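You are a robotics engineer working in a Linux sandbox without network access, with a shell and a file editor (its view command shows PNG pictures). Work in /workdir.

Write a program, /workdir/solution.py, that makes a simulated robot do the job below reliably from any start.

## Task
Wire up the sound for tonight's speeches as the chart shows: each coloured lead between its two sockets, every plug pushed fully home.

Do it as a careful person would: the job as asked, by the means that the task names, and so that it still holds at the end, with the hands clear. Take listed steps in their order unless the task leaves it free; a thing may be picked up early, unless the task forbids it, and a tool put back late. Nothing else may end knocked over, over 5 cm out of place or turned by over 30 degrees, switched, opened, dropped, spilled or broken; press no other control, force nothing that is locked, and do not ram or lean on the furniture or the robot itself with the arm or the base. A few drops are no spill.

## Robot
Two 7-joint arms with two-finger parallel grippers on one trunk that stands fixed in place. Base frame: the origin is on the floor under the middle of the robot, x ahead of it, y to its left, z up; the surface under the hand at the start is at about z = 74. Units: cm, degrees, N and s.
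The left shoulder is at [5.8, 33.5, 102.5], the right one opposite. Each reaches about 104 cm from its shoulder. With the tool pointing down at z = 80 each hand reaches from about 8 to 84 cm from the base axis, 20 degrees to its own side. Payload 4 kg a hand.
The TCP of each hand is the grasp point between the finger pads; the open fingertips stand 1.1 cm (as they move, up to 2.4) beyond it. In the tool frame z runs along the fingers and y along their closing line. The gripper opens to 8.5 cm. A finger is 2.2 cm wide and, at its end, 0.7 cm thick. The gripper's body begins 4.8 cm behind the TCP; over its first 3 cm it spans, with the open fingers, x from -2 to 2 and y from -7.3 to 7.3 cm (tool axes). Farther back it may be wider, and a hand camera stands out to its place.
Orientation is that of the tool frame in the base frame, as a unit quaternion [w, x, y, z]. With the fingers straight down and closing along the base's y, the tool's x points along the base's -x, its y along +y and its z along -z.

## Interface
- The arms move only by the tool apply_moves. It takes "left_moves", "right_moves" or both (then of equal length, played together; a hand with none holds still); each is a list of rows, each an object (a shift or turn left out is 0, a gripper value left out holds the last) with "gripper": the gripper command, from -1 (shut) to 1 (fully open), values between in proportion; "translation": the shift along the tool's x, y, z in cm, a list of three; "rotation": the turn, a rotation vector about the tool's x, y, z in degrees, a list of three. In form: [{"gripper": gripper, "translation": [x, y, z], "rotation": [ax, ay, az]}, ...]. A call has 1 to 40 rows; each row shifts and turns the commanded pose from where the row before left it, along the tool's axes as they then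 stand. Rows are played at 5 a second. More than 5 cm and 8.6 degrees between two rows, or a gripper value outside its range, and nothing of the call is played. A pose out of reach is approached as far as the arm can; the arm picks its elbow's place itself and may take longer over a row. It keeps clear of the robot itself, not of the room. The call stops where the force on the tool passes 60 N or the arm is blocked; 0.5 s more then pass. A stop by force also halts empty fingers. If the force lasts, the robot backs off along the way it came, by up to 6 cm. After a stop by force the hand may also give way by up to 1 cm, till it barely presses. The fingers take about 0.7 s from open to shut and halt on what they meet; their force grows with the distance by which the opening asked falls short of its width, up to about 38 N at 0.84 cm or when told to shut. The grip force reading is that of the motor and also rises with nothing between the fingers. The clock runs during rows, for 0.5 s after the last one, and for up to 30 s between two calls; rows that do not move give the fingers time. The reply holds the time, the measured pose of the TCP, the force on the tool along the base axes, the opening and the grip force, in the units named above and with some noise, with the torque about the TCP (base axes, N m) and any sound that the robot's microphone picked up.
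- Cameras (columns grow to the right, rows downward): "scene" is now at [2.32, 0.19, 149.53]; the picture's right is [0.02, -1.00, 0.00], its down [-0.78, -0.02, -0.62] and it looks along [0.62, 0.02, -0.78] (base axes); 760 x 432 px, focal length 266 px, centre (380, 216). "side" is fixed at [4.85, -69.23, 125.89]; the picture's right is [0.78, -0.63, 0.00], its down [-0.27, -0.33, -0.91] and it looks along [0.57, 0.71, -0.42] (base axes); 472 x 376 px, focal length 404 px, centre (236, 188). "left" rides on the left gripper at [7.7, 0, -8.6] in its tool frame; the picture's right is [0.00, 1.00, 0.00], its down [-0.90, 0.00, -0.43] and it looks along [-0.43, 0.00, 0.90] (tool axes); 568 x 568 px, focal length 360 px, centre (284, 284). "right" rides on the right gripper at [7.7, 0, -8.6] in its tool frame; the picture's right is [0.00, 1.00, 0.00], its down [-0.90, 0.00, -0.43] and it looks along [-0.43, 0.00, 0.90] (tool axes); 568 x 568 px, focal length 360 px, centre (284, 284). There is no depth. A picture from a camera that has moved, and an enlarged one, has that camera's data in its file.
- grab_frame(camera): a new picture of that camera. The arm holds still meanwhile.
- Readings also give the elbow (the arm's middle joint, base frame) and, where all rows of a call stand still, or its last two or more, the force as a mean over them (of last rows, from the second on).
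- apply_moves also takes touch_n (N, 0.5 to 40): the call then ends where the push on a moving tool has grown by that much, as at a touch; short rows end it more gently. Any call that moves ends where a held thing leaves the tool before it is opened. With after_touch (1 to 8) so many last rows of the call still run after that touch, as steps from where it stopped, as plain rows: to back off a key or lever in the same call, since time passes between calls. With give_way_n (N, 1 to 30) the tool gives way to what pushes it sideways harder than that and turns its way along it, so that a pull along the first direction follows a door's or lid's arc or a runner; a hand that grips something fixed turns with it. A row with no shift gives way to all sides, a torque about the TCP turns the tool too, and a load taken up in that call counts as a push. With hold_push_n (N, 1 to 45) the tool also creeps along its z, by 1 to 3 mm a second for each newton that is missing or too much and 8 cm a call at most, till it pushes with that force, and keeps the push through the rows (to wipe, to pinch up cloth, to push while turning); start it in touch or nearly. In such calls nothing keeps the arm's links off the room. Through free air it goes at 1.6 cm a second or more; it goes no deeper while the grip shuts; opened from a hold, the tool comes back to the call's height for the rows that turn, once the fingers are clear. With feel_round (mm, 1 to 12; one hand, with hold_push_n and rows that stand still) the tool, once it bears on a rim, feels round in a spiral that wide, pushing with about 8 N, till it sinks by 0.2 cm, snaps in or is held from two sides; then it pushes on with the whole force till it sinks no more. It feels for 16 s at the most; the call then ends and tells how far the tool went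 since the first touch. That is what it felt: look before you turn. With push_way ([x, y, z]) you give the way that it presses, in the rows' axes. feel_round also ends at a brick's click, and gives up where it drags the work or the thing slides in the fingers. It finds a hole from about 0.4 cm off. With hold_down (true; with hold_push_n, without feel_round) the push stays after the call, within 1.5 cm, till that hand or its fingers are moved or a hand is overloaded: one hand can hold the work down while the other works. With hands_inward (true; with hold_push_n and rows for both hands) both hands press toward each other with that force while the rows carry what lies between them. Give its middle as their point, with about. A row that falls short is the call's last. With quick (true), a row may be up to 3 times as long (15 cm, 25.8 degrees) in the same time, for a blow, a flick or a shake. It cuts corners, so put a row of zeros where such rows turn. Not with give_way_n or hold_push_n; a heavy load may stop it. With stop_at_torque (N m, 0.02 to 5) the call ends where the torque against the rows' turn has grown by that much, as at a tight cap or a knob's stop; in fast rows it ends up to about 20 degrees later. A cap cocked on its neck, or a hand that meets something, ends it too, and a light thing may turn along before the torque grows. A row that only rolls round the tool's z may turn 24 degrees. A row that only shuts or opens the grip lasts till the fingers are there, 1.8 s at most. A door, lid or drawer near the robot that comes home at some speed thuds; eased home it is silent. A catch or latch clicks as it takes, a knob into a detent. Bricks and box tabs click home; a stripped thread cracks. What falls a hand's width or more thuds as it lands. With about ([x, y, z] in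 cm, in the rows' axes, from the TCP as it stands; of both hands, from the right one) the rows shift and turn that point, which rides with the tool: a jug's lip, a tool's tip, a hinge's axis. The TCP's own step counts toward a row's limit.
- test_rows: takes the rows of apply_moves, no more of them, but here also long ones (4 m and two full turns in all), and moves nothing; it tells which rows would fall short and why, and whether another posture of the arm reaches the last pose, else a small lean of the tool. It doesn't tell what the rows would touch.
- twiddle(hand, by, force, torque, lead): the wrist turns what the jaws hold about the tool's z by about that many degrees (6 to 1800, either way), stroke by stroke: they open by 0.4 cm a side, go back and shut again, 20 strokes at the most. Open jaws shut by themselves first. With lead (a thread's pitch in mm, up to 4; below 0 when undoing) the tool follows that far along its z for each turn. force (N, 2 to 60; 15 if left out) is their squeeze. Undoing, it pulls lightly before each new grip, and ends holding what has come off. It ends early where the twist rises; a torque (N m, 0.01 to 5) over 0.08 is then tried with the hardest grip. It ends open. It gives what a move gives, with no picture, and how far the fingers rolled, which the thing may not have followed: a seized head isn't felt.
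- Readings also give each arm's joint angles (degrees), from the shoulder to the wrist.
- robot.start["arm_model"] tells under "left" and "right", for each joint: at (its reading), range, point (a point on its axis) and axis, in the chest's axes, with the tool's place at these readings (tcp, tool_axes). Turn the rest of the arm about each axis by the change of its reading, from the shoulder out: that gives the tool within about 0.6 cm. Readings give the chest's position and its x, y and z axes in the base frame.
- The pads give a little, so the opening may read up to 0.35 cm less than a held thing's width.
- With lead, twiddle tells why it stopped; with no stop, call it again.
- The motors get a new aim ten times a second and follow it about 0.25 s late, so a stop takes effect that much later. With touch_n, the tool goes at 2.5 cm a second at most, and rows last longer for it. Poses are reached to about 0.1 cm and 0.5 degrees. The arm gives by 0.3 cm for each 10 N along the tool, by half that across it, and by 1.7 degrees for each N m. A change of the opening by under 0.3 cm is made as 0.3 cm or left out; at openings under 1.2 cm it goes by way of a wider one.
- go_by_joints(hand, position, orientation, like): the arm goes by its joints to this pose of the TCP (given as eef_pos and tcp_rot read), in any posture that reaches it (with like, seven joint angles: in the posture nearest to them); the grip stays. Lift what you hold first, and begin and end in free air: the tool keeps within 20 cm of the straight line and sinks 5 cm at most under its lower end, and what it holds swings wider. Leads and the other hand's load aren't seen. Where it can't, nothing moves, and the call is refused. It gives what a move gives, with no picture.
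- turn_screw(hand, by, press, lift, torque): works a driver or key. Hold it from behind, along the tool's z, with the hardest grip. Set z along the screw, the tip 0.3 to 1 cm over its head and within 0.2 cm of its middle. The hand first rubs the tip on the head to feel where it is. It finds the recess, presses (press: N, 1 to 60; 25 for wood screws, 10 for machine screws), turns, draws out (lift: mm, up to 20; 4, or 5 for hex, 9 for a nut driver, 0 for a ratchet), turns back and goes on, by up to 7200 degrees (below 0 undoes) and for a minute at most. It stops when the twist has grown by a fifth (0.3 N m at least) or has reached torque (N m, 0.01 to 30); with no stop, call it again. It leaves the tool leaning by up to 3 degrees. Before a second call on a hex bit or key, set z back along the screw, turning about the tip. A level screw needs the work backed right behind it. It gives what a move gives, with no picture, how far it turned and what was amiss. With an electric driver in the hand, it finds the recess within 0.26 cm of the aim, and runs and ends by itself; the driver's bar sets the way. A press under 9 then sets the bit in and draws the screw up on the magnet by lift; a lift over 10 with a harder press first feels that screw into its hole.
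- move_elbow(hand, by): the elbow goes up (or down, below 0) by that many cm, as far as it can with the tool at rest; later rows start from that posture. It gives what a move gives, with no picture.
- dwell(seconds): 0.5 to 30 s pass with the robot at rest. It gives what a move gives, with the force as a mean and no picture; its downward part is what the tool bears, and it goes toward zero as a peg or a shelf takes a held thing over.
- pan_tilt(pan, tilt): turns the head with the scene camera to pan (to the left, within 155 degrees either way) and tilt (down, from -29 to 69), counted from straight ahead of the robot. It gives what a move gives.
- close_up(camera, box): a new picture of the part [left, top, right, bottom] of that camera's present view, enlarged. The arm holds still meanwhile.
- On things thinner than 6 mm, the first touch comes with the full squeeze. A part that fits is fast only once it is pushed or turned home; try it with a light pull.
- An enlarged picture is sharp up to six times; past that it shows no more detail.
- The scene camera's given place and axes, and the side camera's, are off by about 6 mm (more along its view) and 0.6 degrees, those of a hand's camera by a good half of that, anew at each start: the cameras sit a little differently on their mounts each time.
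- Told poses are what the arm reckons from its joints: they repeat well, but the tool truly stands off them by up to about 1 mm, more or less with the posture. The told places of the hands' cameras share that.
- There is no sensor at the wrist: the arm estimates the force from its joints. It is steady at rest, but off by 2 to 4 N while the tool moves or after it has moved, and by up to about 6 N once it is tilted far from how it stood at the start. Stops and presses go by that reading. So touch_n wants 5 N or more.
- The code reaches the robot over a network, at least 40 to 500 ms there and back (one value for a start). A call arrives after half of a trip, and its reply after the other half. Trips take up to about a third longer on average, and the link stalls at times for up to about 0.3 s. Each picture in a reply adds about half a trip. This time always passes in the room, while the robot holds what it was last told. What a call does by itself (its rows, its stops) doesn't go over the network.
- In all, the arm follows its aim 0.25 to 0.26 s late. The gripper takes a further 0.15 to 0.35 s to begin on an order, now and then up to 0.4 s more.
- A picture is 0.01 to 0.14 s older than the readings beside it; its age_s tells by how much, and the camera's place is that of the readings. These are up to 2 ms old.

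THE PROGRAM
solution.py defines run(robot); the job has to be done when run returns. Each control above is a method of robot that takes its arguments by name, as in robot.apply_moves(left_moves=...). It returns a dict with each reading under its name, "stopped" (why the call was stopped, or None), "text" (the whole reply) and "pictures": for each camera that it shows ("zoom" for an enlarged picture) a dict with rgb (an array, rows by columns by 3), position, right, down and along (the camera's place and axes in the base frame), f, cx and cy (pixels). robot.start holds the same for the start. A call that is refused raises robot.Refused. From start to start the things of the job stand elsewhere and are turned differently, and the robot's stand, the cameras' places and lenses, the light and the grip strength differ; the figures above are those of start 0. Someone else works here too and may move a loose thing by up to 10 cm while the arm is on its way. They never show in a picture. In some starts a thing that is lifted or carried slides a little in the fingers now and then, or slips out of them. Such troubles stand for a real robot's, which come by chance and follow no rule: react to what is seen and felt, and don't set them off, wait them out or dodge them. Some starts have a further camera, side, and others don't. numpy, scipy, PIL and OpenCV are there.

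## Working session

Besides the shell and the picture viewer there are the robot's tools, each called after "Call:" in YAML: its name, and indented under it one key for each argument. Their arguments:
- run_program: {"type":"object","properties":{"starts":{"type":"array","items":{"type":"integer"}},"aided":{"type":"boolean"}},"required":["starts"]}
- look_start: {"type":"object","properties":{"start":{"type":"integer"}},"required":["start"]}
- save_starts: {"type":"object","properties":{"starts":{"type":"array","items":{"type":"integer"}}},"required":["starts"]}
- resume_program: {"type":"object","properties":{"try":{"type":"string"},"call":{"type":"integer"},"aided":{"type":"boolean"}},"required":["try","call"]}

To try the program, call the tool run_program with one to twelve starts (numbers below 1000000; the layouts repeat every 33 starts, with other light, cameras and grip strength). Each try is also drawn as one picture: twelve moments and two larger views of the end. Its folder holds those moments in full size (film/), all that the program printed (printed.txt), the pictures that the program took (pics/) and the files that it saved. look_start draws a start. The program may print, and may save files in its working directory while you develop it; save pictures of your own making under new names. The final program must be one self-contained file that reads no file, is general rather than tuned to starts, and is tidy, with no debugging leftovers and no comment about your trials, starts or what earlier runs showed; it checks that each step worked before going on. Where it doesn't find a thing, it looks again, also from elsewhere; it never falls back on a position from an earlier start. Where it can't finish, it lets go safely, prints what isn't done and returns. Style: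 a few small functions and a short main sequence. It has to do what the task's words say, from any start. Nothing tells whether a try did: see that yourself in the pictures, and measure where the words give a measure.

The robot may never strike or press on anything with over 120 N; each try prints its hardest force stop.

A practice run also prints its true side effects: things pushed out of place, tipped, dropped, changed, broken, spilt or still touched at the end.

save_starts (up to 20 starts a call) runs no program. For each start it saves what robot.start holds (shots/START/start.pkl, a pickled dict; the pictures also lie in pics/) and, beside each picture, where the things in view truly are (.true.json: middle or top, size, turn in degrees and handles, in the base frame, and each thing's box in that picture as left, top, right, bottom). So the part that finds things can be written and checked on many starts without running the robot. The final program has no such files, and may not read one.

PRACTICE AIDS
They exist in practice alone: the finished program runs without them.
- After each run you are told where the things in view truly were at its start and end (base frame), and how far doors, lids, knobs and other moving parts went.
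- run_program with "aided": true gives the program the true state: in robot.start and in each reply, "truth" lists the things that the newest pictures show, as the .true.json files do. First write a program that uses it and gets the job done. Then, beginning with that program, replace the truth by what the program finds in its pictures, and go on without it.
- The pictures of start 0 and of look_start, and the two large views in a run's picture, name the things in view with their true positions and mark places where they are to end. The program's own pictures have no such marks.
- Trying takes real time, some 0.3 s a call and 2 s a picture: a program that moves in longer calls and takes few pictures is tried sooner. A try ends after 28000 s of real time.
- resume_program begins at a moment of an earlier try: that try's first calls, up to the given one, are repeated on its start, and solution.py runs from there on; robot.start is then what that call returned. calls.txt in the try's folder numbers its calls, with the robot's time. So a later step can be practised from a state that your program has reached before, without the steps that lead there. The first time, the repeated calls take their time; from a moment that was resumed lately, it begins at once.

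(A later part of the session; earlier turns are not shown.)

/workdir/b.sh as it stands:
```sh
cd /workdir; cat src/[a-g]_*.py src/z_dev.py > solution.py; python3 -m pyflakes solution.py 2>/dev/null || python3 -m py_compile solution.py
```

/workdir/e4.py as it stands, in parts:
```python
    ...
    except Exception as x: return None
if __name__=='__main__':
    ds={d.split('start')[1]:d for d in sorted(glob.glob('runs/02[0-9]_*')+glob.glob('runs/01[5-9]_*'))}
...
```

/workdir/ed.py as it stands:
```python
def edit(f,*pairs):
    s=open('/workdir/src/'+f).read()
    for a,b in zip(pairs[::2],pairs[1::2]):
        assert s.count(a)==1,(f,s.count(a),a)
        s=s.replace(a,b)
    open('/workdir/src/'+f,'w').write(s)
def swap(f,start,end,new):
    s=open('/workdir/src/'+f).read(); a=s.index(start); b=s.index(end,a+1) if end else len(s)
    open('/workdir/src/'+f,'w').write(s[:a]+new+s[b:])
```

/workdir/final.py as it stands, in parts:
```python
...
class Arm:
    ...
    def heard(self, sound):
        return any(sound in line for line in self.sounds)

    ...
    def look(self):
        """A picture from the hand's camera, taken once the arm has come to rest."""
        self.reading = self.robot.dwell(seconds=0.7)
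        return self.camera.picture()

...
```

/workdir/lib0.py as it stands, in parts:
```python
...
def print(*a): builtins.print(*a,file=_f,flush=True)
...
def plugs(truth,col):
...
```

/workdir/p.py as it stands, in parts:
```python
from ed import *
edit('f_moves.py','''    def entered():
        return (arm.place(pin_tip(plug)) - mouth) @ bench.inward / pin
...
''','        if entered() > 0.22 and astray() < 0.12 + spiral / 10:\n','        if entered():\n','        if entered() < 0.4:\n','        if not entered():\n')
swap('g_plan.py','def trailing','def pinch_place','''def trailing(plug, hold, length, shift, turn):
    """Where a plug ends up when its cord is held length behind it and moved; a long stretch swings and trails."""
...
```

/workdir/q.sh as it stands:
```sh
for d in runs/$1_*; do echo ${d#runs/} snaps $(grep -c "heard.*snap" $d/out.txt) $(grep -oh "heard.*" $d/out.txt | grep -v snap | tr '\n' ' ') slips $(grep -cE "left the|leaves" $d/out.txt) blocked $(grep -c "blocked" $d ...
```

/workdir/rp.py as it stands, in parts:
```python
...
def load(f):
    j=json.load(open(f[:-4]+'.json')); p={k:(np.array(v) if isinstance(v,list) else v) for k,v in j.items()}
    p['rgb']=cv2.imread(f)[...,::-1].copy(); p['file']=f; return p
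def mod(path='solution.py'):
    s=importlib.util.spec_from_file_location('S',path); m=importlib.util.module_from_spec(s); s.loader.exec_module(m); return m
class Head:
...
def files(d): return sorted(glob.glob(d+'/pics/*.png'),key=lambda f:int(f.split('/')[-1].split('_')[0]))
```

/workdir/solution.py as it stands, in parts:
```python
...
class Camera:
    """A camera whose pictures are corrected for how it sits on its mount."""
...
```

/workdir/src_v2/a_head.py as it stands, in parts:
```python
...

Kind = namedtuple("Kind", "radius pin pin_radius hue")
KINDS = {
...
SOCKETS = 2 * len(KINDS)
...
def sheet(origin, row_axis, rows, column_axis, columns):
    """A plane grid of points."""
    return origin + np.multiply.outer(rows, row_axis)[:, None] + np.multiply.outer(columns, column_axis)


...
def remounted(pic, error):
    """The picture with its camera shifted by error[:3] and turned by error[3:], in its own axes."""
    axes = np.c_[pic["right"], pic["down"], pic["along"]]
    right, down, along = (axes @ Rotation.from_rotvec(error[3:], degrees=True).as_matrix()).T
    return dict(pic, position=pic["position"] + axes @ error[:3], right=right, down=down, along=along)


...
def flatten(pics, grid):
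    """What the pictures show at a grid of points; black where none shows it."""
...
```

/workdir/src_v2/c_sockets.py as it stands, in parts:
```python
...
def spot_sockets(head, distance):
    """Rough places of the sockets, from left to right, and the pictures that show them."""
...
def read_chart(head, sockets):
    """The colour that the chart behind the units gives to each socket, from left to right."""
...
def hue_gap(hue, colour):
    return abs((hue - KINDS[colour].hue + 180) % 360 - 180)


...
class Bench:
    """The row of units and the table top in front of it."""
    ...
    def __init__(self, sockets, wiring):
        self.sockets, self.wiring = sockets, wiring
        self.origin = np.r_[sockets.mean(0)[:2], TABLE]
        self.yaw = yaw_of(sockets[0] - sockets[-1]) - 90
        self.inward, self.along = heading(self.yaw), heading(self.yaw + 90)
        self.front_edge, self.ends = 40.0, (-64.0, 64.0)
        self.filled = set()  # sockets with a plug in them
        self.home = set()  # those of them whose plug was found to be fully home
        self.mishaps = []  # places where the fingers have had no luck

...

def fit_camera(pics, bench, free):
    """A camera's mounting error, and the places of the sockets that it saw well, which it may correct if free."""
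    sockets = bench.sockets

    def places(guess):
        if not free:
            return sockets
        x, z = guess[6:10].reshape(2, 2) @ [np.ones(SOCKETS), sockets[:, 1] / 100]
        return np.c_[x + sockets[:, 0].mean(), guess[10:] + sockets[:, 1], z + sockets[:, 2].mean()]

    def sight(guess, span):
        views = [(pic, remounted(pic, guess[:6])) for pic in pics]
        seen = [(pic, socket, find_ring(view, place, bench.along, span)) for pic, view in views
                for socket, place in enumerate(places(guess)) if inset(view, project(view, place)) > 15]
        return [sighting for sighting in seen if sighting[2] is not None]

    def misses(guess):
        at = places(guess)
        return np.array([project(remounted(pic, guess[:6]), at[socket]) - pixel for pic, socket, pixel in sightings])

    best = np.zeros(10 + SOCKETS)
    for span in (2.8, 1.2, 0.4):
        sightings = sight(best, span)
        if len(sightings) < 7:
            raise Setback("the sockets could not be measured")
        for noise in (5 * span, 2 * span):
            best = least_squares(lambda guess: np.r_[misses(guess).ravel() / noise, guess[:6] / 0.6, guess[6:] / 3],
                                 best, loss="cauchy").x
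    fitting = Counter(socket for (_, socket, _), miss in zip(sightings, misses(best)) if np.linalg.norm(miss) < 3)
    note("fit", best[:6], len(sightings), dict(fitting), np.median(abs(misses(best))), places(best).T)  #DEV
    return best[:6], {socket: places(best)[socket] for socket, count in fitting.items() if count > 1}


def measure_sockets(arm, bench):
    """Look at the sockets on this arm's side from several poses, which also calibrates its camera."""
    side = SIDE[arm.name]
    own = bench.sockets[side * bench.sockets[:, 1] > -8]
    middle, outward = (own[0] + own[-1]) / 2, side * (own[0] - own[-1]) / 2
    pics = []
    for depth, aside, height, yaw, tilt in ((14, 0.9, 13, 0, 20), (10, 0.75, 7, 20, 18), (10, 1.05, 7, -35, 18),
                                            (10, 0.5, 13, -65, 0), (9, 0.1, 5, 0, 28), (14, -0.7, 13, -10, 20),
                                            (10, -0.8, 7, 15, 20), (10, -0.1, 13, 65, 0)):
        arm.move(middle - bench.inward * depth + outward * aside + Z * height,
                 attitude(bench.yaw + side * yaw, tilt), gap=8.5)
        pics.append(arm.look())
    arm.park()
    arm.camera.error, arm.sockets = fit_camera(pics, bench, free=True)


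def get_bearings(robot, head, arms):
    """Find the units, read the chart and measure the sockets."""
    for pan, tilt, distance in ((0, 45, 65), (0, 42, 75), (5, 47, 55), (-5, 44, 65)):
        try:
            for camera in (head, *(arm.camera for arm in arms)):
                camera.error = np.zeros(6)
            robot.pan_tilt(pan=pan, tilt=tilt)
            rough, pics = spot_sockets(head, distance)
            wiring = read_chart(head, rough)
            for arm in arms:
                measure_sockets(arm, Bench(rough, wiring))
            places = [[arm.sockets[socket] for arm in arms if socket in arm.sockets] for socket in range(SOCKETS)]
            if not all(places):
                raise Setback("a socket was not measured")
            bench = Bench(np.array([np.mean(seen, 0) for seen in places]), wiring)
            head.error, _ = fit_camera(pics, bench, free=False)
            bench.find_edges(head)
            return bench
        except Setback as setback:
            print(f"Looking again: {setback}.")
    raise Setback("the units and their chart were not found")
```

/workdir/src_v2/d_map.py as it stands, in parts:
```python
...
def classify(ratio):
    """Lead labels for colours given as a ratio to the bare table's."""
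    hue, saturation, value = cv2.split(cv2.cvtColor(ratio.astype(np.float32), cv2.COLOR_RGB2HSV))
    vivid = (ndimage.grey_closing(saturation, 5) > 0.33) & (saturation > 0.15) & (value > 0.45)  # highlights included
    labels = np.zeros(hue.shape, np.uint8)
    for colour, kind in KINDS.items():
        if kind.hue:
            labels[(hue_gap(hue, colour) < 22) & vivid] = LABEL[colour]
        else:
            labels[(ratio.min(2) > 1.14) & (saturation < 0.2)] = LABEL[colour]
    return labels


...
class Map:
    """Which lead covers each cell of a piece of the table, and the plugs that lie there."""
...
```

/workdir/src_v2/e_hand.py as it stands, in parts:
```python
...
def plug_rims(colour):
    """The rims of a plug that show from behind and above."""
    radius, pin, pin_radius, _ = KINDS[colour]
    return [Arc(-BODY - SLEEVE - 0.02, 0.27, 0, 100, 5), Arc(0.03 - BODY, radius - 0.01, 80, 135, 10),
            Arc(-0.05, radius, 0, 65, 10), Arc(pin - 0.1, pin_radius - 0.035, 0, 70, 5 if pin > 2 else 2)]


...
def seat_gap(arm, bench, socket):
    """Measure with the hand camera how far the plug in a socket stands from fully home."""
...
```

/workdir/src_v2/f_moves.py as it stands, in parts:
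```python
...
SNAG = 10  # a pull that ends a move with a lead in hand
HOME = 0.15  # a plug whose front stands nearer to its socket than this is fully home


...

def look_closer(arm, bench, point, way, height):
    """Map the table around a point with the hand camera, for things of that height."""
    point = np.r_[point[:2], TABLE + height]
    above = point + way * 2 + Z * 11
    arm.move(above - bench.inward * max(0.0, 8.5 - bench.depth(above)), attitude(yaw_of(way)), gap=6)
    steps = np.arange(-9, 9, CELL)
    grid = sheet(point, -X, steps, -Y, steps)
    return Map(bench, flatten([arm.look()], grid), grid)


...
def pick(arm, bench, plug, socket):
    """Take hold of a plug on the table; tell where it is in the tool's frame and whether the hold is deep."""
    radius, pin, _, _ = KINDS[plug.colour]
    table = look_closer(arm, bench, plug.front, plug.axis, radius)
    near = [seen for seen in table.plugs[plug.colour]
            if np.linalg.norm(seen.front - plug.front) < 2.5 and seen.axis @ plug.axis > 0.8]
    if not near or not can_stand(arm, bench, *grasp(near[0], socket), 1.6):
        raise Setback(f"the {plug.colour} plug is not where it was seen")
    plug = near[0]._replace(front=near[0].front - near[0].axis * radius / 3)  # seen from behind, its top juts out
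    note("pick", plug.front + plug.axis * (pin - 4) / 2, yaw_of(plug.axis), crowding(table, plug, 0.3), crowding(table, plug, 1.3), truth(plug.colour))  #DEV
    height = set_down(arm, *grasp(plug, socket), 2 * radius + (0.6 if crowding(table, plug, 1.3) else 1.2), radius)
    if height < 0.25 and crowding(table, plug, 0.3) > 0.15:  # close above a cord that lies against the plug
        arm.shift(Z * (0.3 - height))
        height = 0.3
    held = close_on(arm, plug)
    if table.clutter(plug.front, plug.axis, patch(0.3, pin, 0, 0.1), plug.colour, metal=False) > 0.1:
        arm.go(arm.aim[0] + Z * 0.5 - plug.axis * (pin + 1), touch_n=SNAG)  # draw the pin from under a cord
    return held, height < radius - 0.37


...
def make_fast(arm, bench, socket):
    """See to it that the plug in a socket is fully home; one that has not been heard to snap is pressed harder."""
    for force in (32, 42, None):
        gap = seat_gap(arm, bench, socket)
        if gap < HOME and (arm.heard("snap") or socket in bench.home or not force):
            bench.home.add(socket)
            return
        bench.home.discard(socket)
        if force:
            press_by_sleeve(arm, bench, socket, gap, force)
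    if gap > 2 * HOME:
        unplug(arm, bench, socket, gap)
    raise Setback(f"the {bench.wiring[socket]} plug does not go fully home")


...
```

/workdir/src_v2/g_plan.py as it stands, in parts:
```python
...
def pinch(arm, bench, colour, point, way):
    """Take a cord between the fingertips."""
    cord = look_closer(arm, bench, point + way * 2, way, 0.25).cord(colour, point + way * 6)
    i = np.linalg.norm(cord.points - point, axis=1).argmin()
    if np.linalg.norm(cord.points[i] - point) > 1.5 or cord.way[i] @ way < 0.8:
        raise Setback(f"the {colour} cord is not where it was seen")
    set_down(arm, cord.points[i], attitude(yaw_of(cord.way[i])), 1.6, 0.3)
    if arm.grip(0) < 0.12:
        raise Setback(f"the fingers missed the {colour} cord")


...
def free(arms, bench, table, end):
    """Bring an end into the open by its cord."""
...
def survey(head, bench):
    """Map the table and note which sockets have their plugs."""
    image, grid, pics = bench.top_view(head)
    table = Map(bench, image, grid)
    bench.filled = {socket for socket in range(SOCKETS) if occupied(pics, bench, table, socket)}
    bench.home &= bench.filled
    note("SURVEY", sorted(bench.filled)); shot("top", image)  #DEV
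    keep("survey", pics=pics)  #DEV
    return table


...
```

```bash
cd /workdir; cat > x.py <<'E'
from ed import *
swap('a_head.py','Kind = namedtuple','LABEL = ','''Kind = namedtuple("Kind", "radius pin pin_radius hue hue_spread")
KINDS = {
    "white": Kind(0.6, 1.0, 0.275, None, None),
    "yellow": Kind(0.7, 3.0, 0.32, 50, 22),
    "red": Kind(0.7, 3.0, 0.32, 2, 22),
    "green": Kind(0.6, 1.4, 0.175, 140, 27),
    "blue": Kind(0.6, 1.4, 0.175, 202, 30),
}
''')
edit('d_map.py','(hue_gap(hue, colour) < 22)','(hue_gap(hue, colour) < kind.hue_spread)')
edit('e_hand.py','radius, pin, pin_radius, _ = KINDS[colour]','radius, pin, pin_radius, *_ = KINDS[colour]')
edit('f_moves.py','radius, pin, _, _ = KINDS[plug.colour]','radius, pin, *_ = KINDS[plug.colour]',
'def look_closer(arm, bench, point, way, height):','def look_closer(arm, bench, colour, point, way, height):',
'''    return Map(bench, flatten([arm.look()], grid), grid)
''','''    table = Map(bench, flatten([arm.look()], grid), grid)
    washed_out = colour == "white" and table.grey.max() > 205  # white does not show on an overexposed table
    return bench.overview if washed_out else table
''',
'look_closer(arm, bench, plug.front,','look_closer(arm, bench, plug.colour, plug.front,',
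'''HOME = 0.15  # a plug whose front stands nearer to its socket than this is fully home
''','''FLUSH = 0.05  # a plug that stands farther off its socket than this is pressed again
HOME = 0.15  # the gap that is put down to the camera once the plug has been pressed hard
''',
'''    for force in (32, 42, None):
        gap = seat_gap(arm, bench, socket)
        if gap < HOME and (arm.heard("snap") or socket in bench.home or not force):
''','''    snapped = socket in bench.home
    for force in (32, 42, None):
        gap, snapped = seat_gap(arm, bench, socket), snapped or arm.heard("snap")
        if gap < FLUSH and snapped or gap < HOME and not force:
''')
edit('g_plan.py','look_closer(arm, bench, point + way * 2,','look_closer(arm, bench, colour, point + way * 2,',
'''    table = Map(bench, image, grid)
''','''    table = bench.overview = Map(bench, image, grid)
''')
edit('c_sockets.py','''        self.filled = set()''','''        self.overview = None  # the head camera's latest map of the table
        self.filled = set()''',
'''def fit_camera(pics, bench, free):
    """A camera's mounting error, and the places of the sockets that it saw well, which it may correct if free."""
''','''def fit_camera(pics, bench, rough, free):
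    """A camera's mounting error, and the places of the sockets that it saw well, which it may correct if free.

    The sockets are first sought near the rough places, then ever closer to where the fit puts them.
    """
''',
'''    def sight(guess, span):
        views = [(pic, remounted(pic, guess[:6])) for pic in pics]''','''    def sight(expected):
        views = [(pic, remounted(pic, best[:6])) for pic in pics]''',
'enumerate(places(guess)) if inset','enumerate(expected) if inset',
'''    best = np.zeros(10 + SOCKETS)
''','''    best, candidates = np.zeros(10 + SOCKETS), [rough + X * offset for offset in (0, -2.5, 2.5)]
''',
'sightings = sight(best, span)','sightings = max(map(sight, candidates), key=len)',
'''                                 best, loss="cauchy").x
''','''                                 best, loss="cauchy").x
        candidates = [places(best)]
''',
'fit_camera(pics, bench, free=True)','fit_camera(pics, bench, bench.sockets, free=True)',
'fit_camera(pics, bench, free=False)','fit_camera(pics, bench, rough, free=False)')
E
python3 x.py; sh f.sh final.py
cat > e6.py <<'E'
from rp import *
from multiprocessing import Pool
S=mod('final.py'); O=mod('final_v1.py'); np.set_printoptions(precision=2,suppress=True,linewidth=200)
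def bear(d,err=np.zeros(6)):
    F=[f for f in files(d) if '/000_' not in f]
    h=Head(S.remounted(load(f),err) for f in F[:5]); rough,pics=S.spot_sockets(h,65); w=S.read_chart(h,rough)
    r=[S.fit_camera(list(map(load,f)),S.Bench(rough,w),rough,True) for f in (F[5:13],F[13:21])]
    b=S.Bench(np.array([np.mean([q[k] for _,q in r if k in q],0) for k in range(10)]),w)
    e,s=S.fit_camera(pics,b,rough,False)
    return b,r,e,s,rough
def one(d):
    rng=np.random.default_rng(int(d.split('start')[1])); err=rng.normal(size=6)*[.5,.5,.8,.6,.6,.6]*('345213' not in d)
    try:
        b,r,e,s,rough=bear(d,err)
        return d[5:],(rough-b.sockets).mean(0)[:2],b.sockets.mean(0),len(s),''.join(c[0] for c in b.wiring)
    except Exception as x: return d[5:],repr(x),err
if __name__=='__main__':
    for x in Pool(2).map(one,sorted(glob.glob('runs/02[345]_*'))): print(*x)
E
time python3 e6.py
```

```text
023_start276542 [ 2.45 -0.99] [59.48 -7.63 77.2 ] 0 wwyygrbrgb
023_start31696 [-0.36  0.76] [69.53 -7.66 77.18] 0 wwyygrbrgb
023_start388019 [-0.58 -1.42] [64.56  2.39 77.26] 1 wwyygrbrgb
023_start573489 [-0.28 -1.52] [59.45 -7.6  77.15] 0 wwyygrbrgb
023_start673901 [-1.68  0.01] [64.4   2.34 77.17] 0 wwyygrbrgb
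023_start705389 [1.53 1.29] [64.55  7.41 77.19] 1 wwyygrbrgb
023_start746933 [-0.12 -0.82] [64.47  7.26 77.14] 0 wwyygrbrgb
023_start800395 [-0.78 -0.21] [59.5   2.38 77.19] 1 wwyygrbrgb
023_start802431 [-1.49  1.22] [69.46  2.3  77.19] 1 wwyygrbrgb
023_start860188 [0.71 0.43] [ 64.52 -12.67  77.17] 0 wwyygrbrgb
023_start909035 [4.72 0.51] [69.5   7.3  77.22] 0 wwyygrbrgb
023_start910284 [-2.89  1.47] [69.47 -7.61 77.11] 0 wwyygrbrgb
024_start157771 [0.13 1.3 ] [69.62  7.3  77.12] 1 wwyygrbrgb
024_start283233 [0.63 0.97] [59.54 -7.68 77.25] 0 wwyygrbrgb
024_start40156 [ 2.02 -0.17] [59.51  2.31 77.18] 1 wwyygrbrgb
024_start524824 [3.04 0.99] [69.52  2.38 77.22] 0 wwyygrbrgb
024_start620818 [ 0.18 -0.43] [64.53 -2.73 77.17] 0 wwyygrbrgb
024_start717078 [-0.17  0.51] [59.49  7.34 77.16] 1 wwyygrbrgb
024_start822 [ 0.04 -0.41] [69.5   2.33 77.23] 1 wwyygrbrgb
024_start824564 [ 0.58 -0.91] [69.45 -2.74 77.13] 1 wwyygrbrgb
024_start858216 [-1.47  0.23] [69.47  7.41 77.18] 1 wwyygrbrgb
024_start87474 [-2.08  1.17] [69.53 -2.69 77.31] 0 wwyygrbrgb
024_start889142 [ 0.06 -1.44] [59.54  2.4  77.21] 1 wwyygrbrgb
024_start909035 [4.74 0.51] [69.49  7.31 77.23] 0 wwyygrbrgb
025_start174051 [ 0.06 -0.09] [69.51  2.32 77.15] 1 wwyygrbrgb
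025_start232405 [-1.63  0.79] [69.49 -2.67 77.15] 0 wwyygrbrgb
025_start252107 [1.18 0.28] [ 59.54 -12.63  77.13] 0 wwyygrbrgb
025_start345213 [-2.41  0.53] [64.5   2.42 77.19] 1 wwyygrbrgb
025_start512174 [-3.76 -0.13] [64.51  7.32 77.2 ] 1 wwyygrbrgb
025_start733974 [-0.73 -0.21] [59.51  7.36 77.25] 1 wwyygrbrgb
025_start765540 [-1.85 -0.18] [59.47 -2.62 77.13] 0 wwyygrbrgb
025_start798398 [ 0.6  -1.38] [69.51  2.34 77.17] 1 wwyygrbrgb
025_start903778 [ 1.36 -0.54] [64.47  2.29 77.17] 1 wwyygrbrgb
025_start908225 [2.19 1.07] [64.53  2.29 77.23] 1 wwyygrbrgb
025_start974824 [-1.7   0.44] [69.46 -2.59 77.15] 0 wwyygrbrgb
025_start99265 [-0.66 -1.24] [ 64.44 -12.67  77.1 ] 0 wwyygrbrgb
real	1m52.637s
user	3m18.099s
sys	0m2.251s
```

```bash
cd /workdir; cat > e7.py <<'E'
from e6 import *
def maps(M,b,pic):
    bb=M.Bench(b.sockets,b.wiring); bb.front_edge=31
    ray=pic['along']+pic['down']*0.0; c=pic['position']+ray*(74.6-pic['position'][2])/ray[2]
    st=np.arange(-9,9,.1); g=M.sheet(c,-M.X,st,-M.Y,st)
    return M.Map(bb,M.flatten([pic],g),g)
def one(d):
    b,r,e,s,rough=bear(d); n=0; out=[]
    for f in files(d)[26:]:
        if not f.endswith(('left.png','right.png')): continue
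        p=S.remounted(load(f),r['right' in f][0])
        if abs(p['along'][2]+.9)>.02 or p['position'][2]<93: continue
        a,c=maps(O,b,p),maps(S,b,p); n+=1
        for k in S.KINDS:
            if len(a.plugs[k])!=len(c.plugs[k]): out.append((f[-14:],k,len(a.plugs[k]),len(c.plugs[k])))
            elif a.plugs[k] and np.linalg.norm(a.plugs[k][0].front-c.plugs[k][0].front)>.12: out.append((f[-14:],k,a.plugs[k][0].front-c.plugs[k][0].front))
    return d[5:],n,out
if __name__=='__main__':
    for x in Pool(2).map(one,sorted(glob.glob('runs/025_*'))): print(*x)
E
python3 e7.py; sh b.sh
```

```text
025_start174051 14 []
025_start232405 17 []
025_start252107 11 []
025_start345213 28 []
025_start512174 13 []
025_start733974 13 []
025_start765540 12 []
025_start798398 18 []
025_start903778 10 []
025_start908225 15 []
025_start974824 15 []
025_start99265 22 [('/481_right.png', 'blue', 0, 1), ('/566_right.png', 'blue', 0, 1), ('/584_right.png', 'blue', 0, 1), ('/592_right.png', 'blue', 0, 1), ('/600_right.png', 'blue', 0, 1), ('/620_right.png', 'blue', 0, 1), ('/628_right.png', 'blue', 0, 1), ('/648_right.png', 'blue', 0, 1), ('/656_right.png', 'blue', 0, 1), ('/665_right.png', 'blue', 0, 1), ('/674_right.png', 'blue', 0, 1), ('/694_right.png', 'blue', 0, 1)]
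```

Call:
run_program:
  starts: [99265,345213,174051]
  aided: false

```text
start 99265: the program ran to its end; ended at 988 s after 625 calls; force stops 0; side effects: none; picture: runs/027_start99265/film.png
truly, at the start (base frame, cm): white lead middle [60.1, 2.1, 74.3]; white plug middle [56.3, 20.4, 74.6], turned -159.0 degrees; white plug middle [56.9, -16.4, 74.6], turned -18.0 degrees; yellow lead middle [53.0, -23.8, 74.3]; yellow plug middle [53.4, -3.5, 74.7], turned 179.0 degrees; yellow plug middle [53.2, -44.1, 74.7], turned 0.0 degrees; red lead middle [61.5, -15.3, 74.4]; red plug middle [53.4, 5.2, 74.7], turned 38.0 degrees; red plug middle [59.1, -37.7, 74.7], turned 166.0 degrees; green lead middle [49.9, -1.6, 74.2]; green plug middle [49.3, 28.9, 74.6], turned 2.0 degrees; green plug middle [50.8, -32.1, 74.6], turned -179.0 degrees; blue lead middle [39.7, -5.0, 74.3]; blue plug middle [39.1, 22.5, 74.6], turned -180.0 degrees; blue plug middle [40.0, -32.5, 74.6], turned 2.0 degrees
truly, at the end (base frame, cm): white lead middle [54.5, 17.1, 75.6]; white plug middle [63.0, 25.5, 77.2], turned 87.0 degrees; white plug middle [63.0, 15.0, 77.2], turned -87.0 degrees; yellow lead middle [52.8, 2.5, 75.6]; yellow plug middle [64.0, 8.0, 77.2], turned -89.0 degrees; yellow plug middle [64.0, -2.5, 77.2], turned -90.0 degrees; red lead middle [51.9, -23.8, 75.6]; red plug middle [64.0, -14.5, 77.2], turned -90.0 degrees; red plug middle [64.0, -33.0, 77.2], turned -90.0 degrees; green lead middle [50.3, -28.7, 75.2]; green plug middle [63.2, -8.5, 77.2], turned 89.0 degrees; green plug middle [63.2, -44.8, 77.2], turned 98.0 degrees; blue lead middle [51.1, -34.0, 75.3]; blue plug middle [63.2, -20.5, 77.2], turned -89.0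 degrees; blue plug middle [63.2, -51.2, 77.2], turned -93.0 degrees
All five leads are wired as the chart shows, every plug fully home.

start 345213: the program ran to its end; ended at 1193 s after 750 calls; force stops 0; side effects: none; picture: runs/027_start345213/film.png
truly, at the start (base frame, cm): white lead middle [56.3, 14.9, 74.4]; white plug middle [51.0, 33.5, 74.6], turned -161.0 degrees; white plug middle [61.4, -3.6, 74.6], turned 16.0 degrees; yellow lead middle [56.3, -8.4, 74.5]; yellow plug middle [60.9, 11.2, 74.7], turned 166.0 degrees; yellow plug middle [57.4, -28.1, 74.7], turned 15.0 degrees; red lead middle [50.5, 2.2, 74.3]; red plug middle [50.7, 25.5, 74.7], turned 5.0 degrees; red plug middle [48.6, -21.0, 74.7], turned 176.0 degrees; green lead middle [54.2, 12.5, 74.2]; green plug middle [50.9, 42.5, 74.6], turned 12.0 degrees; green plug middle [61.8, -16.4, 74.6], turned -160.0 degrees; blue lead middle [45.7, -7.1, 74.3]; blue plug middle [46.4, 20.4, 74.6], turned 178.0 degrees; blue plug middle [44.8, -34.5, 74.6], turned -1.0 degrees
truly, at the end (base frame, cm): white lead middle [52.9, 34.9, 75.7]; white plug middle [63.0, 40.5, 77.2], turned 89.0 degrees; white plug middle [63.0, 30.0, 77.2], turned 91.0 degrees; yellow lead middle [52.8, 17.9, 75.8]; yellow plug middle [64.0, 23.0, 77.2], turned -90.0 degrees; yellow plug middle [64.0, 12.5, 77.2], turned -90.0 degrees; red lead middle [52.2, -7.3, 75.6]; red plug middle [64.0, 0.5, 77.2], turned -87.0 degrees; red plug middle [64.0, -18.0, 77.2], turned 92.0 degrees; green lead middle [49.7, -12.3, 75.2]; green plug middle [63.2, 6.5, 77.2], turned -89.0 degrees; green plug middle [63.2, -29.8, 77.2], turned -91.0 degrees; blue lead middle [50.7, -21.5,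 75.4]; blue plug middle [63.2, -5.5, 77.2], turned -90.0 degrees; blue plug middle [63.2, -36.2, 77.2], turned -91.0 degrees
Setback: something lies under the fingers.
Setback: the right arm was held up.
Setback: something lies under the fingers.
Setback: the green plug has shifted too far in the fingers.
All five leads are wired as the chart shows, every plug fully home.

start 174051: the program ran to its end; ended at 1132 s after 633 calls; force stops 0; side effects: none; picture: runs/027_start174051/film.png
truly, at the start (base frame, cm): white lead middle [60.1, 9.2, 74.3]; white plug middle [56.8, 28.2, 74.6], turned -171.0 degrees; white plug middle [63.1, -9.9, 74.6], turned 10.0 degrees; yellow lead middle [60.2, -16.2, 74.3]; yellow plug middle [57.4, 3.9, 74.7], turned -172.0 degrees; yellow plug middle [63.6, -36.2, 74.7], turned 9.0 degrees; red lead middle [63.3, -1.6, 74.3]; red plug middle [61.2, 21.6, 74.7], turned -176.0 degrees; red plug middle [65.1, -24.8, 74.7], turned 5.0 degrees; green lead middle [53.1, 6.2, 74.2]; green plug middle [55.8, 36.5, 74.6], turned -4.0 degrees; green plug middle [50.8, -24.2, 74.6], turned 175.0 degrees; blue lead middle [44.2, 13.4, 74.3]; blue plug middle [42.9, 40.9, 74.6], turned -178.0 degrees; blue plug middle [45.1, -14.1, 74.6], turned 3.0 degrees
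truly, at the end (base frame, cm): white lead middle [57.7, 35.2, 75.7]; white plug middle [68.0, 40.5, 77.2], turned -90.0 degrees; white plug middle [67.9, 30.0, 77.2], turned -89.0 degrees; yellow lead middle [57.8, 17.4, 75.6]; yellow plug middle [69.0, 23.0, 77.2], turned -89.0 degrees; yellow plug middle [69.0, 12.5, 77.2], turned -90.0 degrees; red lead middle [57.2, -9.7, 75.4]; red plug middle [69.0, 0.5, 77.2], turned -89.0 degrees; red plug middle [69.0, -18.0, 77.2], turned -99.0 degrees; green lead middle [55.3, -13.7, 75.3]; green plug middle [68.2, 6.5, 77.2], turned 96.0 degrees; green plug middle [68.2, -29.8, 77.2], turned 92.0 degrees; blue lead middle [56.2, -18.9, 75.3]; blue plug middle [68.2, -5.5, 77.2], turned 79.0 degrees; blue plug middle [68.2, -36.2, 77.2], turned 92.0 degrees
All five leads are wired as the chart shows, every plug fully home.
```

```bash
cd /workdir; sh q.sh 027; grep -E "\] (gap|sleeve)|TASK|heard" runs/027_start174051/out.txt | sed -E 's/J .*heard/heard/' | cut -c1-130; grep -B9 SETBACK runs/027_start345213/out.txt | sed -E 's/ J [-0-9 ]+/ /' | cut -c1-190 | sed -n '12,22p;34,44p'
```

```text
027_start174051 snaps 10 slips 0 blocked 0 sleeve 3 tasks 14 maxgap 0.02
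027_start345213 snaps 10 slips 0 blocked 0 sleeve 3 tasks 21 maxgap 0.02
027_start99265 snaps 10 slips 0 blocked 0 sleeve 4 tasks 13 maxgap 0.01
[70] TASK 7 red [ 65.49 -25.65  74.5 ] -82.03 True None True 0
[81] TASK 2 yellow [57.29  4.43 74.5 ] 97.97 True left False 0
[111] gap 1.02 0.96 []
[113] sleeve
   124 t226.7 l 1r [64.26, 22.9, 78.27] y-0.0 t30.1 F [-15.6, 1.0, -0.5] g 0.72 heard: snap
[131] gap 0.01 0.98 []
[136] TASK 3 yellow [ 52.15 -10.59  74.5 ] -99.03 True left False 0
   170 t309.1 l 1r [68.07, 12.44, 79.41] y-0.2 t8.1 F [-10.0, 0.2, -4.0] g 1.4 heard: snap
[177] gap -0.01 0.98 []
[182] TASK 0 white [56.25 29.83 74.5 ] 97.97 True left False 0
   209 t391.6 l 1r [67.42, 40.48, 79.28] y-0.2 t7.7 F [-10.3, 0.4, -0.3] g 1.2 heard: snap
[217] gap -0.03 0.98 []
[222] TASK 1 white [57.84 25.98 74.5 ] -35.03 True left False 0
   244 t455.4 l 3r feel_round=3 hold_push_n=10 [67.35, 29.96, 79.18] y-0.1 t7.5 F [-3.2, 0.6, -1.8] g 1.2 heard: snap
[252] gap 0.01 0.99 []
[257] TASK 9 blue [ 45.32 -15.5   74.5 ] -87.03 True right False 0
   284 t528.5 r 1r [67.34, -36.15, 79.11] y0.2 t8.7 F [-16.5, 0.8, 5.0] g 1.24 heard: snap
[292] gap -0.01 0.96 []
[297] TASK 6 blue [44.67  7.5  74.5 ] 92.97 True right False 0
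   322 t595.0 r 1r [67.39, -5.48, 79.15] y0.2 t7.7 F [-14.1, -1.9, 1.3] g 1.24 heard: snap
[329] gap -0.03 0.97 []
[334] TASK 7 red [ 55.06 -16.41  74.5 ] -152.03 True None True 0
[353] TASK 7 red [ 57.92 -15.2   74.5 ] -112.03 True right False 0
[384] gap 1.16 0.96 []
[387] sleeve
   400 t731.3 r 1r [64.25, -18.04, 78.38] y-0.2 t30.0 F [-19.6, -0.1, 1.1] g 0.72 heard: snap
[407] gap -0.03 0.98 []
[412] TASK 5 red [59.36 11.61 74.5 ] 65.97 True left False 0
[442] gap 1.08 0.95 []
[445] sleeve
   455 t819.0 l 1r [64.22, 0.52, 78.51] y0.4 t30.3 F [-11.1, -1.1, -1.9] g 0.72 heard: snap
[462] gap -0.02 0.98 []
[467] TASK 8 green [ 51.19 -25.95  74.5 ] -86.03 True right False 0
[493] TASK 8 green [ 55.07 -22.75  74.5 ] -83.03 True right False 0
   517 t943.3 r 1r [67.29, -29.77, 79.1] y0.0 t8.8 F [-11.6, 1.6, 1.1] g 1.2 heard: snap
[524] gap -0.07 0.96 []
[529] TASK 4 green [55.71 12.86 74.5 ] 77.97 True left True 6.35
[549] TASK 4 green [57.81  5.22 74.5 ] 79.97 True left False 0
   577 t1049.8 l 1r [67.35, 6.44, 79.17] y-0.5 t9.8 F [-16.3, 1.7, -0.3] g 1.24 heard: snap
[584] gap -0.01 0.95 []
[593] gap -0.01 0.98 []
[597] gap 0.02 0.98 []
[601] gap -0.0 0.98 []
[605] gap 0.0 0.98 []
[609] gap -0.02 0.96 []
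[613] gap -0.01 0.98 []
[619] gap -0.0 0.97 []
[623] gap -0.0 0.98 []
[627] gap -0.01 0.96 []
[631] gap -0.01 0.96 []
   247 t389.8 r 2r [51.24, -14.42, 78.24] y-64.7 t-0.1 F [0.3, -0.6, -1.6] g 4.0 
   248 t391.0 r 1r [51.23, -14.41, 78.24] y-64.7 t0.0 F [0.4, -0.7, -1.6] g 1.59 
   249 t393.6 r 9r touch_n=6 [51.3, -14.38, 76.48] y-64.7 t-0.1 F [0.6, -0.9, 0.4] g 1.59 STOP 9 (right hand): the force on the tool changed by as much as was asked; the commanded pose now l
[249] down 0.03
   250 t394.4 r 1r [51.3, -14.39, 76.58] y-64.7 t0.0 F [0.1, -1.1, 0.0] g 1.59 
   251 t395.6 r 1r [51.3, -14.39, 76.59] y-64.7 t0.0 F [0.1, -1.4, 0.2] g 0.29 
[251] relocate right [ 51.32 -14.38  74.5 ] 15.33 [-5.95 22.22  0.  ] 22.2 [55.25 -3.88 74.5 ]
   252 t400.8 r 3r touch_n=10 [45.67, -4.95, 79.03] y-64.6 t-0.1 F [0.7, -0.8, -1.2] g 0.29 
   253 t403.2 r 4r touch_n=10 [46.19, -1.86, 79.06] y-64.8 t0.9 F [3.2, -2.6, -1.1] g 0.29 STOP 2 (right hand): the force on the tool changed by as much as was asked; the commanded pose now 
[253] SETBACK the right arm was held up
--
[572] down 0.37
   573 t920.6 r 1r [54.77, -12.9, 76.99] y-6.0 t8.2 F [-0.2, -1.8, 0.8] g 1.8 
   574 t921.8 r 1r [54.77, -12.91, 77.01] y-6.0 t8.2 F [-0.9, -0.9, 0.0] g 1.25 
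   575 t924.6 r 2r touch_n=10 [54.75, -12.91, 82.39] y-6.1 t8.3 F [-0.5, -0.1, -1.3] g 1.25 
   576 t925.4 r 1r touch_n=10 [54.73, -12.89, 82.34] y-6.0 t8.2 F [-0.5, -0.1, -1.2] g 1.25 
[576] carry -16.79 29.39 6
   577 t935.2 r 6r touch_n=10 [51.95, -35.67, 82.27] y-0.2 t7.9 F [-1.3, -0.8, -0.9] g 1.25 
   578 t938.3 r 2r touch_n=10 [53.95, -29.71, 82.29] y-0.1 t7.9 F [0.4, -1.4, 0.6] g 1.25 
[581] held [0.15 0.   0.62] -14.1 0.58
[581] SETBACK the green plug has shifted too far in the fingers
```

```bash
cd /workdir; sh b.sh; cat >> solution.py <<'E'

FLUSH = -0.005
_remounted = remounted
def _bright(pic):
    return dict(pic, rgb=np.clip(pic["rgb"] * 1.85, 0, 255).astype(np.uint8))
_picture, _close_up = Camera.picture, Camera.close_up
Camera.picture = lambda s: _picture(s) if s.name == "scene" else _bright(_picture(s))
Camera.close_up = lambda s, *a: _close_up(s, *a) if s.name == "scene" else _bright(_close_up(s, *a))
E
```

```text
(no output)
```

Call:
run_program:
  starts: [500003,500005,500010]
  aided: false

```text
start 500003: the program ran to its end; ended at 1531 s after 1119 calls; force stops 0; side effects: none; picture: runs/028_start500003/film.png
truly, at the start (base frame, cm): white lead middle [55.9, 0.1, 74.3]; white plug middle [54.6, 19.3, 74.6], turned -179.0 degrees; white plug middle [57.0, -19.1, 74.6], turned 4.0 degrees; yellow lead middle [53.7, -17.9, 74.3]; yellow plug middle [55.0, 2.4, 74.7], turned 177.0 degrees; yellow plug middle [52.9, -38.2, 74.7], turned -2.0 degrees; red lead middle [46.8, -3.5, 74.3]; red plug middle [49.6, 19.7, 74.7], turned 172.0 degrees; red plug middle [43.7, -26.6, 74.7], turned -7.0 degrees; green lead middle [50.6, -19.3, 74.6]; green plug middle [56.7, 10.5, 74.8], turned -22.0 degrees;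 green plug middle [45.3, -49.3, 74.6], turned 171.0 degrees; blue lead middle [36.2, -14.9, 74.3]; blue plug middle [34.9, 12.5, 74.6], turned -178.0 degrees; blue plug middle [37.3, -42.4, 74.6], turned 3.0 degrees
truly, at the end (base frame, cm): white lead middle [48.1, 19.1, 75.3]; white plug middle [57.9, 25.5, 77.1], turned 76.0 degrees; white plug middle [57.9, 15.0, 77.1], turned -96.0 degrees; yellow lead middle [47.9, 1.9, 75.7]; yellow plug middle [59.0, 8.0, 77.2], turned -90.0 degrees; yellow plug middle [59.0, -2.5, 77.2], turned -90.0 degrees; red lead middle [46.8, -23.3, 75.5]; red plug middle [59.0, -14.5, 77.2], turned -90.0 degrees; red plug middle [59.0, -33.0, 77.2], turned -90.0 degrees; green lead middle [45.5, -28.4, 75.6]; green plug middle [58.2, -8.5, 77.2], turned 90.0 degrees; green plug middle [58.2, -44.8, 77.2], turned 89.0 degrees; blue lead middle [45.8, -34.7, 75.5]; blue plug middle [58.2, -20.5, 77.2], turned 88.0 degrees; blue plug middle [58.2, -51.2, 77.2], turned 93.0 degrees
Setback: something lies under the fingers.
All five leads are wired as the chart shows, every plug fully home.

start 500005: the program ran to its end; ended at 1511 s after 889 calls; force stops 0; side effects: none; picture: runs/028_start500005/film.png
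truly, at the start (base frame, cm): white lead middle [60.4, 18.7, 74.3]; white plug middle [58.6, 37.9, 74.6], turned -176.0 degrees; white plug middle [62.0, -0.5, 74.6], turned 6.0 degrees; yellow lead middle [54.9, -2.7, 74.3]; yellow plug middle [55.4, 17.6, 74.7], turned 179.0 degrees; yellow plug middle [55.0, -23.0, 74.7], turned 0.0 degrees; red lead middle [52.6, 8.7, 74.3]; red plug middle [50.5, 31.9, 74.7], turned -175.0 degrees; red plug middle [54.0, -14.5, 74.7], turned 3.0 degrees; green lead middle [50.1, -13.3, 74.2]; green plug middle [46.0, 16.9, 74.6], turned 9.0 degrees; green plug middle [54.6, -43.5, 74.6], turned -172.0 degrees; blue lead middle [42.6, 5.6, 74.3]; blue plug middle [45.1, 32.9, 74.6], turned 174.0 degrees; blue plug middle [39.8, -21.8, 74.6], turned -5.0 degrees
truly, at the end (base frame, cm): white lead middle [52.8, 30.4, 75.9]; white plug middle [63.0, 35.5, 77.2], turned 93.0 degrees; white plug middle [63.0, 25.0, 77.2], turned 90.0 degrees; yellow lead middle [53.6, 13.6, 75.4]; yellow plug middle [64.0, 18.0, 77.2], turned 90.0 degrees; yellow plug middle [64.0, 7.5, 77.2], turned 93.0 degrees; red lead middle [52.0, -14.5, 75.4]; red plug middle [64.0, -4.5, 77.2], turned -90.0 degrees; red plug middle [64.0, -23.0, 77.2], turned -92.0 degrees; green lead middle [49.8, -16.1, 75.1]; green plug middle [63.2, 1.5, 77.2], turned -57.0 degrees; green plug middle [63.2, -34.8, 77.2], turned -90.0 degrees; blue lead middle [50.7, -26.3, 75.4]; blue plug middle [63.2, -10.5, 77.2], turned -89.0 degrees; blue plug middle [63.2, -41.2, 77.2], turned -91.0 degrees
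All five leads are wired as the chart shows, every plug fully home.

start 500010: the program ran to its end; ended at 1148 s after 875 calls; force stops 0; side effects: none; picture: runs/028_start500010/film.png
truly, at the start (base frame, cm): white lead middle [53.5, 1.0, 74.3]; white plug middle [51.8, 20.2, 74.6], turned -176.0 degrees; white plug middle [55.0, -18.2, 74.6], turned 5.0 degrees; yellow lead middle [51.8, -17.3, 74.3]; yellow plug middle [49.0, 2.8, 74.7], turned -175.0 degrees; yellow plug middle [55.0, -37.4, 74.7], turned 9.0 degrees; red lead middle [44.3, -0.2, 74.3]; red plug middle [45.5, 23.1, 74.7], turned 176.0 degrees; red plug middle [42.9, -23.4, 74.7], turned -3.0 degrees; green lead middle [38.7, -17.9, 74.2]; green plug middle [41.9, 12.4, 74.6], turned -5.0 degrees; green plug middle [35.9, -48.3, 74.6], turned 174.0 degrees; blue lead middle [45.2, -15.4, 74.3]; blue plug middle [49.3, 11.8, 74.6], turned 170.0 degrees; blue plug middle [40.8, -42.5, 74.6], turned -8.0 degrees
truly, at the end (base frame, cm): white lead middle [48.0, 24.3, 75.6]; white plug middle [58.0, 30.5, 77.2], turned 89.0 degrees; white plug middle [58.0, 20.0, 77.2], turned 90.0 degrees; yellow lead middle [48.0, 6.8, 75.5]; yellow plug middle [59.0, 13.0, 77.2], turned 90.0 degrees; yellow plug middle [59.0, 2.5, 77.2], turned 92.0 degrees; red lead middle [46.8, -18.0, 75.6]; red plug middle [59.0, -9.5, 77.2], turned 90.0 degrees; red plug middle [59.0, -28.0, 77.2], turned 91.0 degrees; green lead middle [44.7, -21.9, 75.2]; green plug middle [58.2, -3.5, 77.2], turned -90.0 degrees; green plug middle [58.2, -39.8, 77.2], turned -92.0 degrees; blue lead middle [46.0, -31.8, 75.2]; blue plug middle [58.2, -15.5, 77.2], turned -87.0 degrees; blue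 plug middle [58.2, -46.2, 77.2], turned 92.0 degrees
All five leads are wired as the chart shows, every plug fully home.
```

```bash
cd /workdir; sh q.sh 028; grep -E "\] (gap|sleeve|held)|TASK|heard|SURVEY \[0, 1, 2, 3, 4, 5, 6, 7, 8, 9" runs/028_start500003/out.txt | sed -E 's/.*heard/heard/; s/^\[[0-9]+\] //; s/ \[\]//; s/(TASK [0-9] [a-z]+).*/\n\1/; s/SURVEY.*/\nCHECK/' | tr '\n' '|' | sed 's/||/\n/g' | cut -c1-420
```

```text
028_start500003 snaps 10 slips 0 blocked 1 sleeve 24 tasks 15 maxgap 0.03
028_start500005 snaps 10 slips 0 blocked 1 sleeve 16 tasks 12 maxgap 0.01
028_start500010 snaps 10 slips 0 blocked 1 sleeve 16 tasks 11 maxgap 0.01
|TASK 0 white
TASK 2 yellow
TASK 2 yellow|held [0.   0.01 0.  ] 0.0 0.91|heard: snap|gap -0.03 0.98
TASK 3 yellow|held [ 0.07  0.01 -0.  ] 0.0 0.89|gap 1.08 0.97|sleeve|heard: snap|gap -0.02 0.98
TASK 0 white|held [-0.17 -0.01  0.22] 1.5 0.51|heard: snap|gap 0.05 0.98|sleeve|gap 0.07 0.98|sleeve|gap 0.08 0.99
TASK 1 white|held [-0.09  0.01 -0.01] -0.3 0.65|heard: snap|gap 0.0 0.98|sleeve|gap 0.07 0.98|sleeve|gap 0.05 0.98
TASK 7 red|held [ 0.06  0.01 -0.  ] 0.0 0.87|gap 1.23 0.96|sleeve|heard: snap|gap -0.0 0.99|sleeve|gap -0.02 0.99
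TASK 5 red|held [0.08 0.   0.01] 0.0 0.88|gap 1.1 0.96|sleeve|heard: snap|gap -0.0 0.98|sleeve|gap -0.02 0.98
TASK 9 blue|held [ 0.13  0.01 -0.  ] -0.3 0.82|heard: snap|gap -0.03 0.96
TASK 6 blue|held [0.08 0.05 0.01] 0.0 0.85|heard: snap|gap -0.07 0.97
TASK 8 green
TASK 8 green
TASK 8 green
TASK 8 green|held [ 0.13  0.   -0.01] 0.0 0.84|heard: snap|gap -0.03 0.97
TASK 4 green|held [ 0.14  0.03 -0.  ] 0.0 0.86|heard: snap|gap -0.0 0.97|sleeve|gap 0.01 0.98|sleeve|gap -0.02 0.98
CHECK|gap 0.04 0.98|sleeve|gap 0.04 0.98|sleeve|gap 0.05 0.98|gap 0.06 0.98|sleeve|gap 0.06 0.98|sleeve|gap 0.07 0.98|gap 0.02 0.99|sleeve|gap -0.01 0.98|gap -0.0 0.98|sleeve|gap -0.0 0.98|sleeve|gap -0.01 0.98|gap -0.03 0.97|gap -0.0 0.98|sleeve|gap -0.01 0.98|gap -0.0 0.96|sleeve|gap -0.01 0.97|gap -0.02 0.99|gap -0.0 0.97|sleeve|gap 0.02 0.97|sleeve|gap -0.05 0.97|gap -0.0 0.97|sleeve|gap 0.03 0.97|sleeve|gap 0.0 
```

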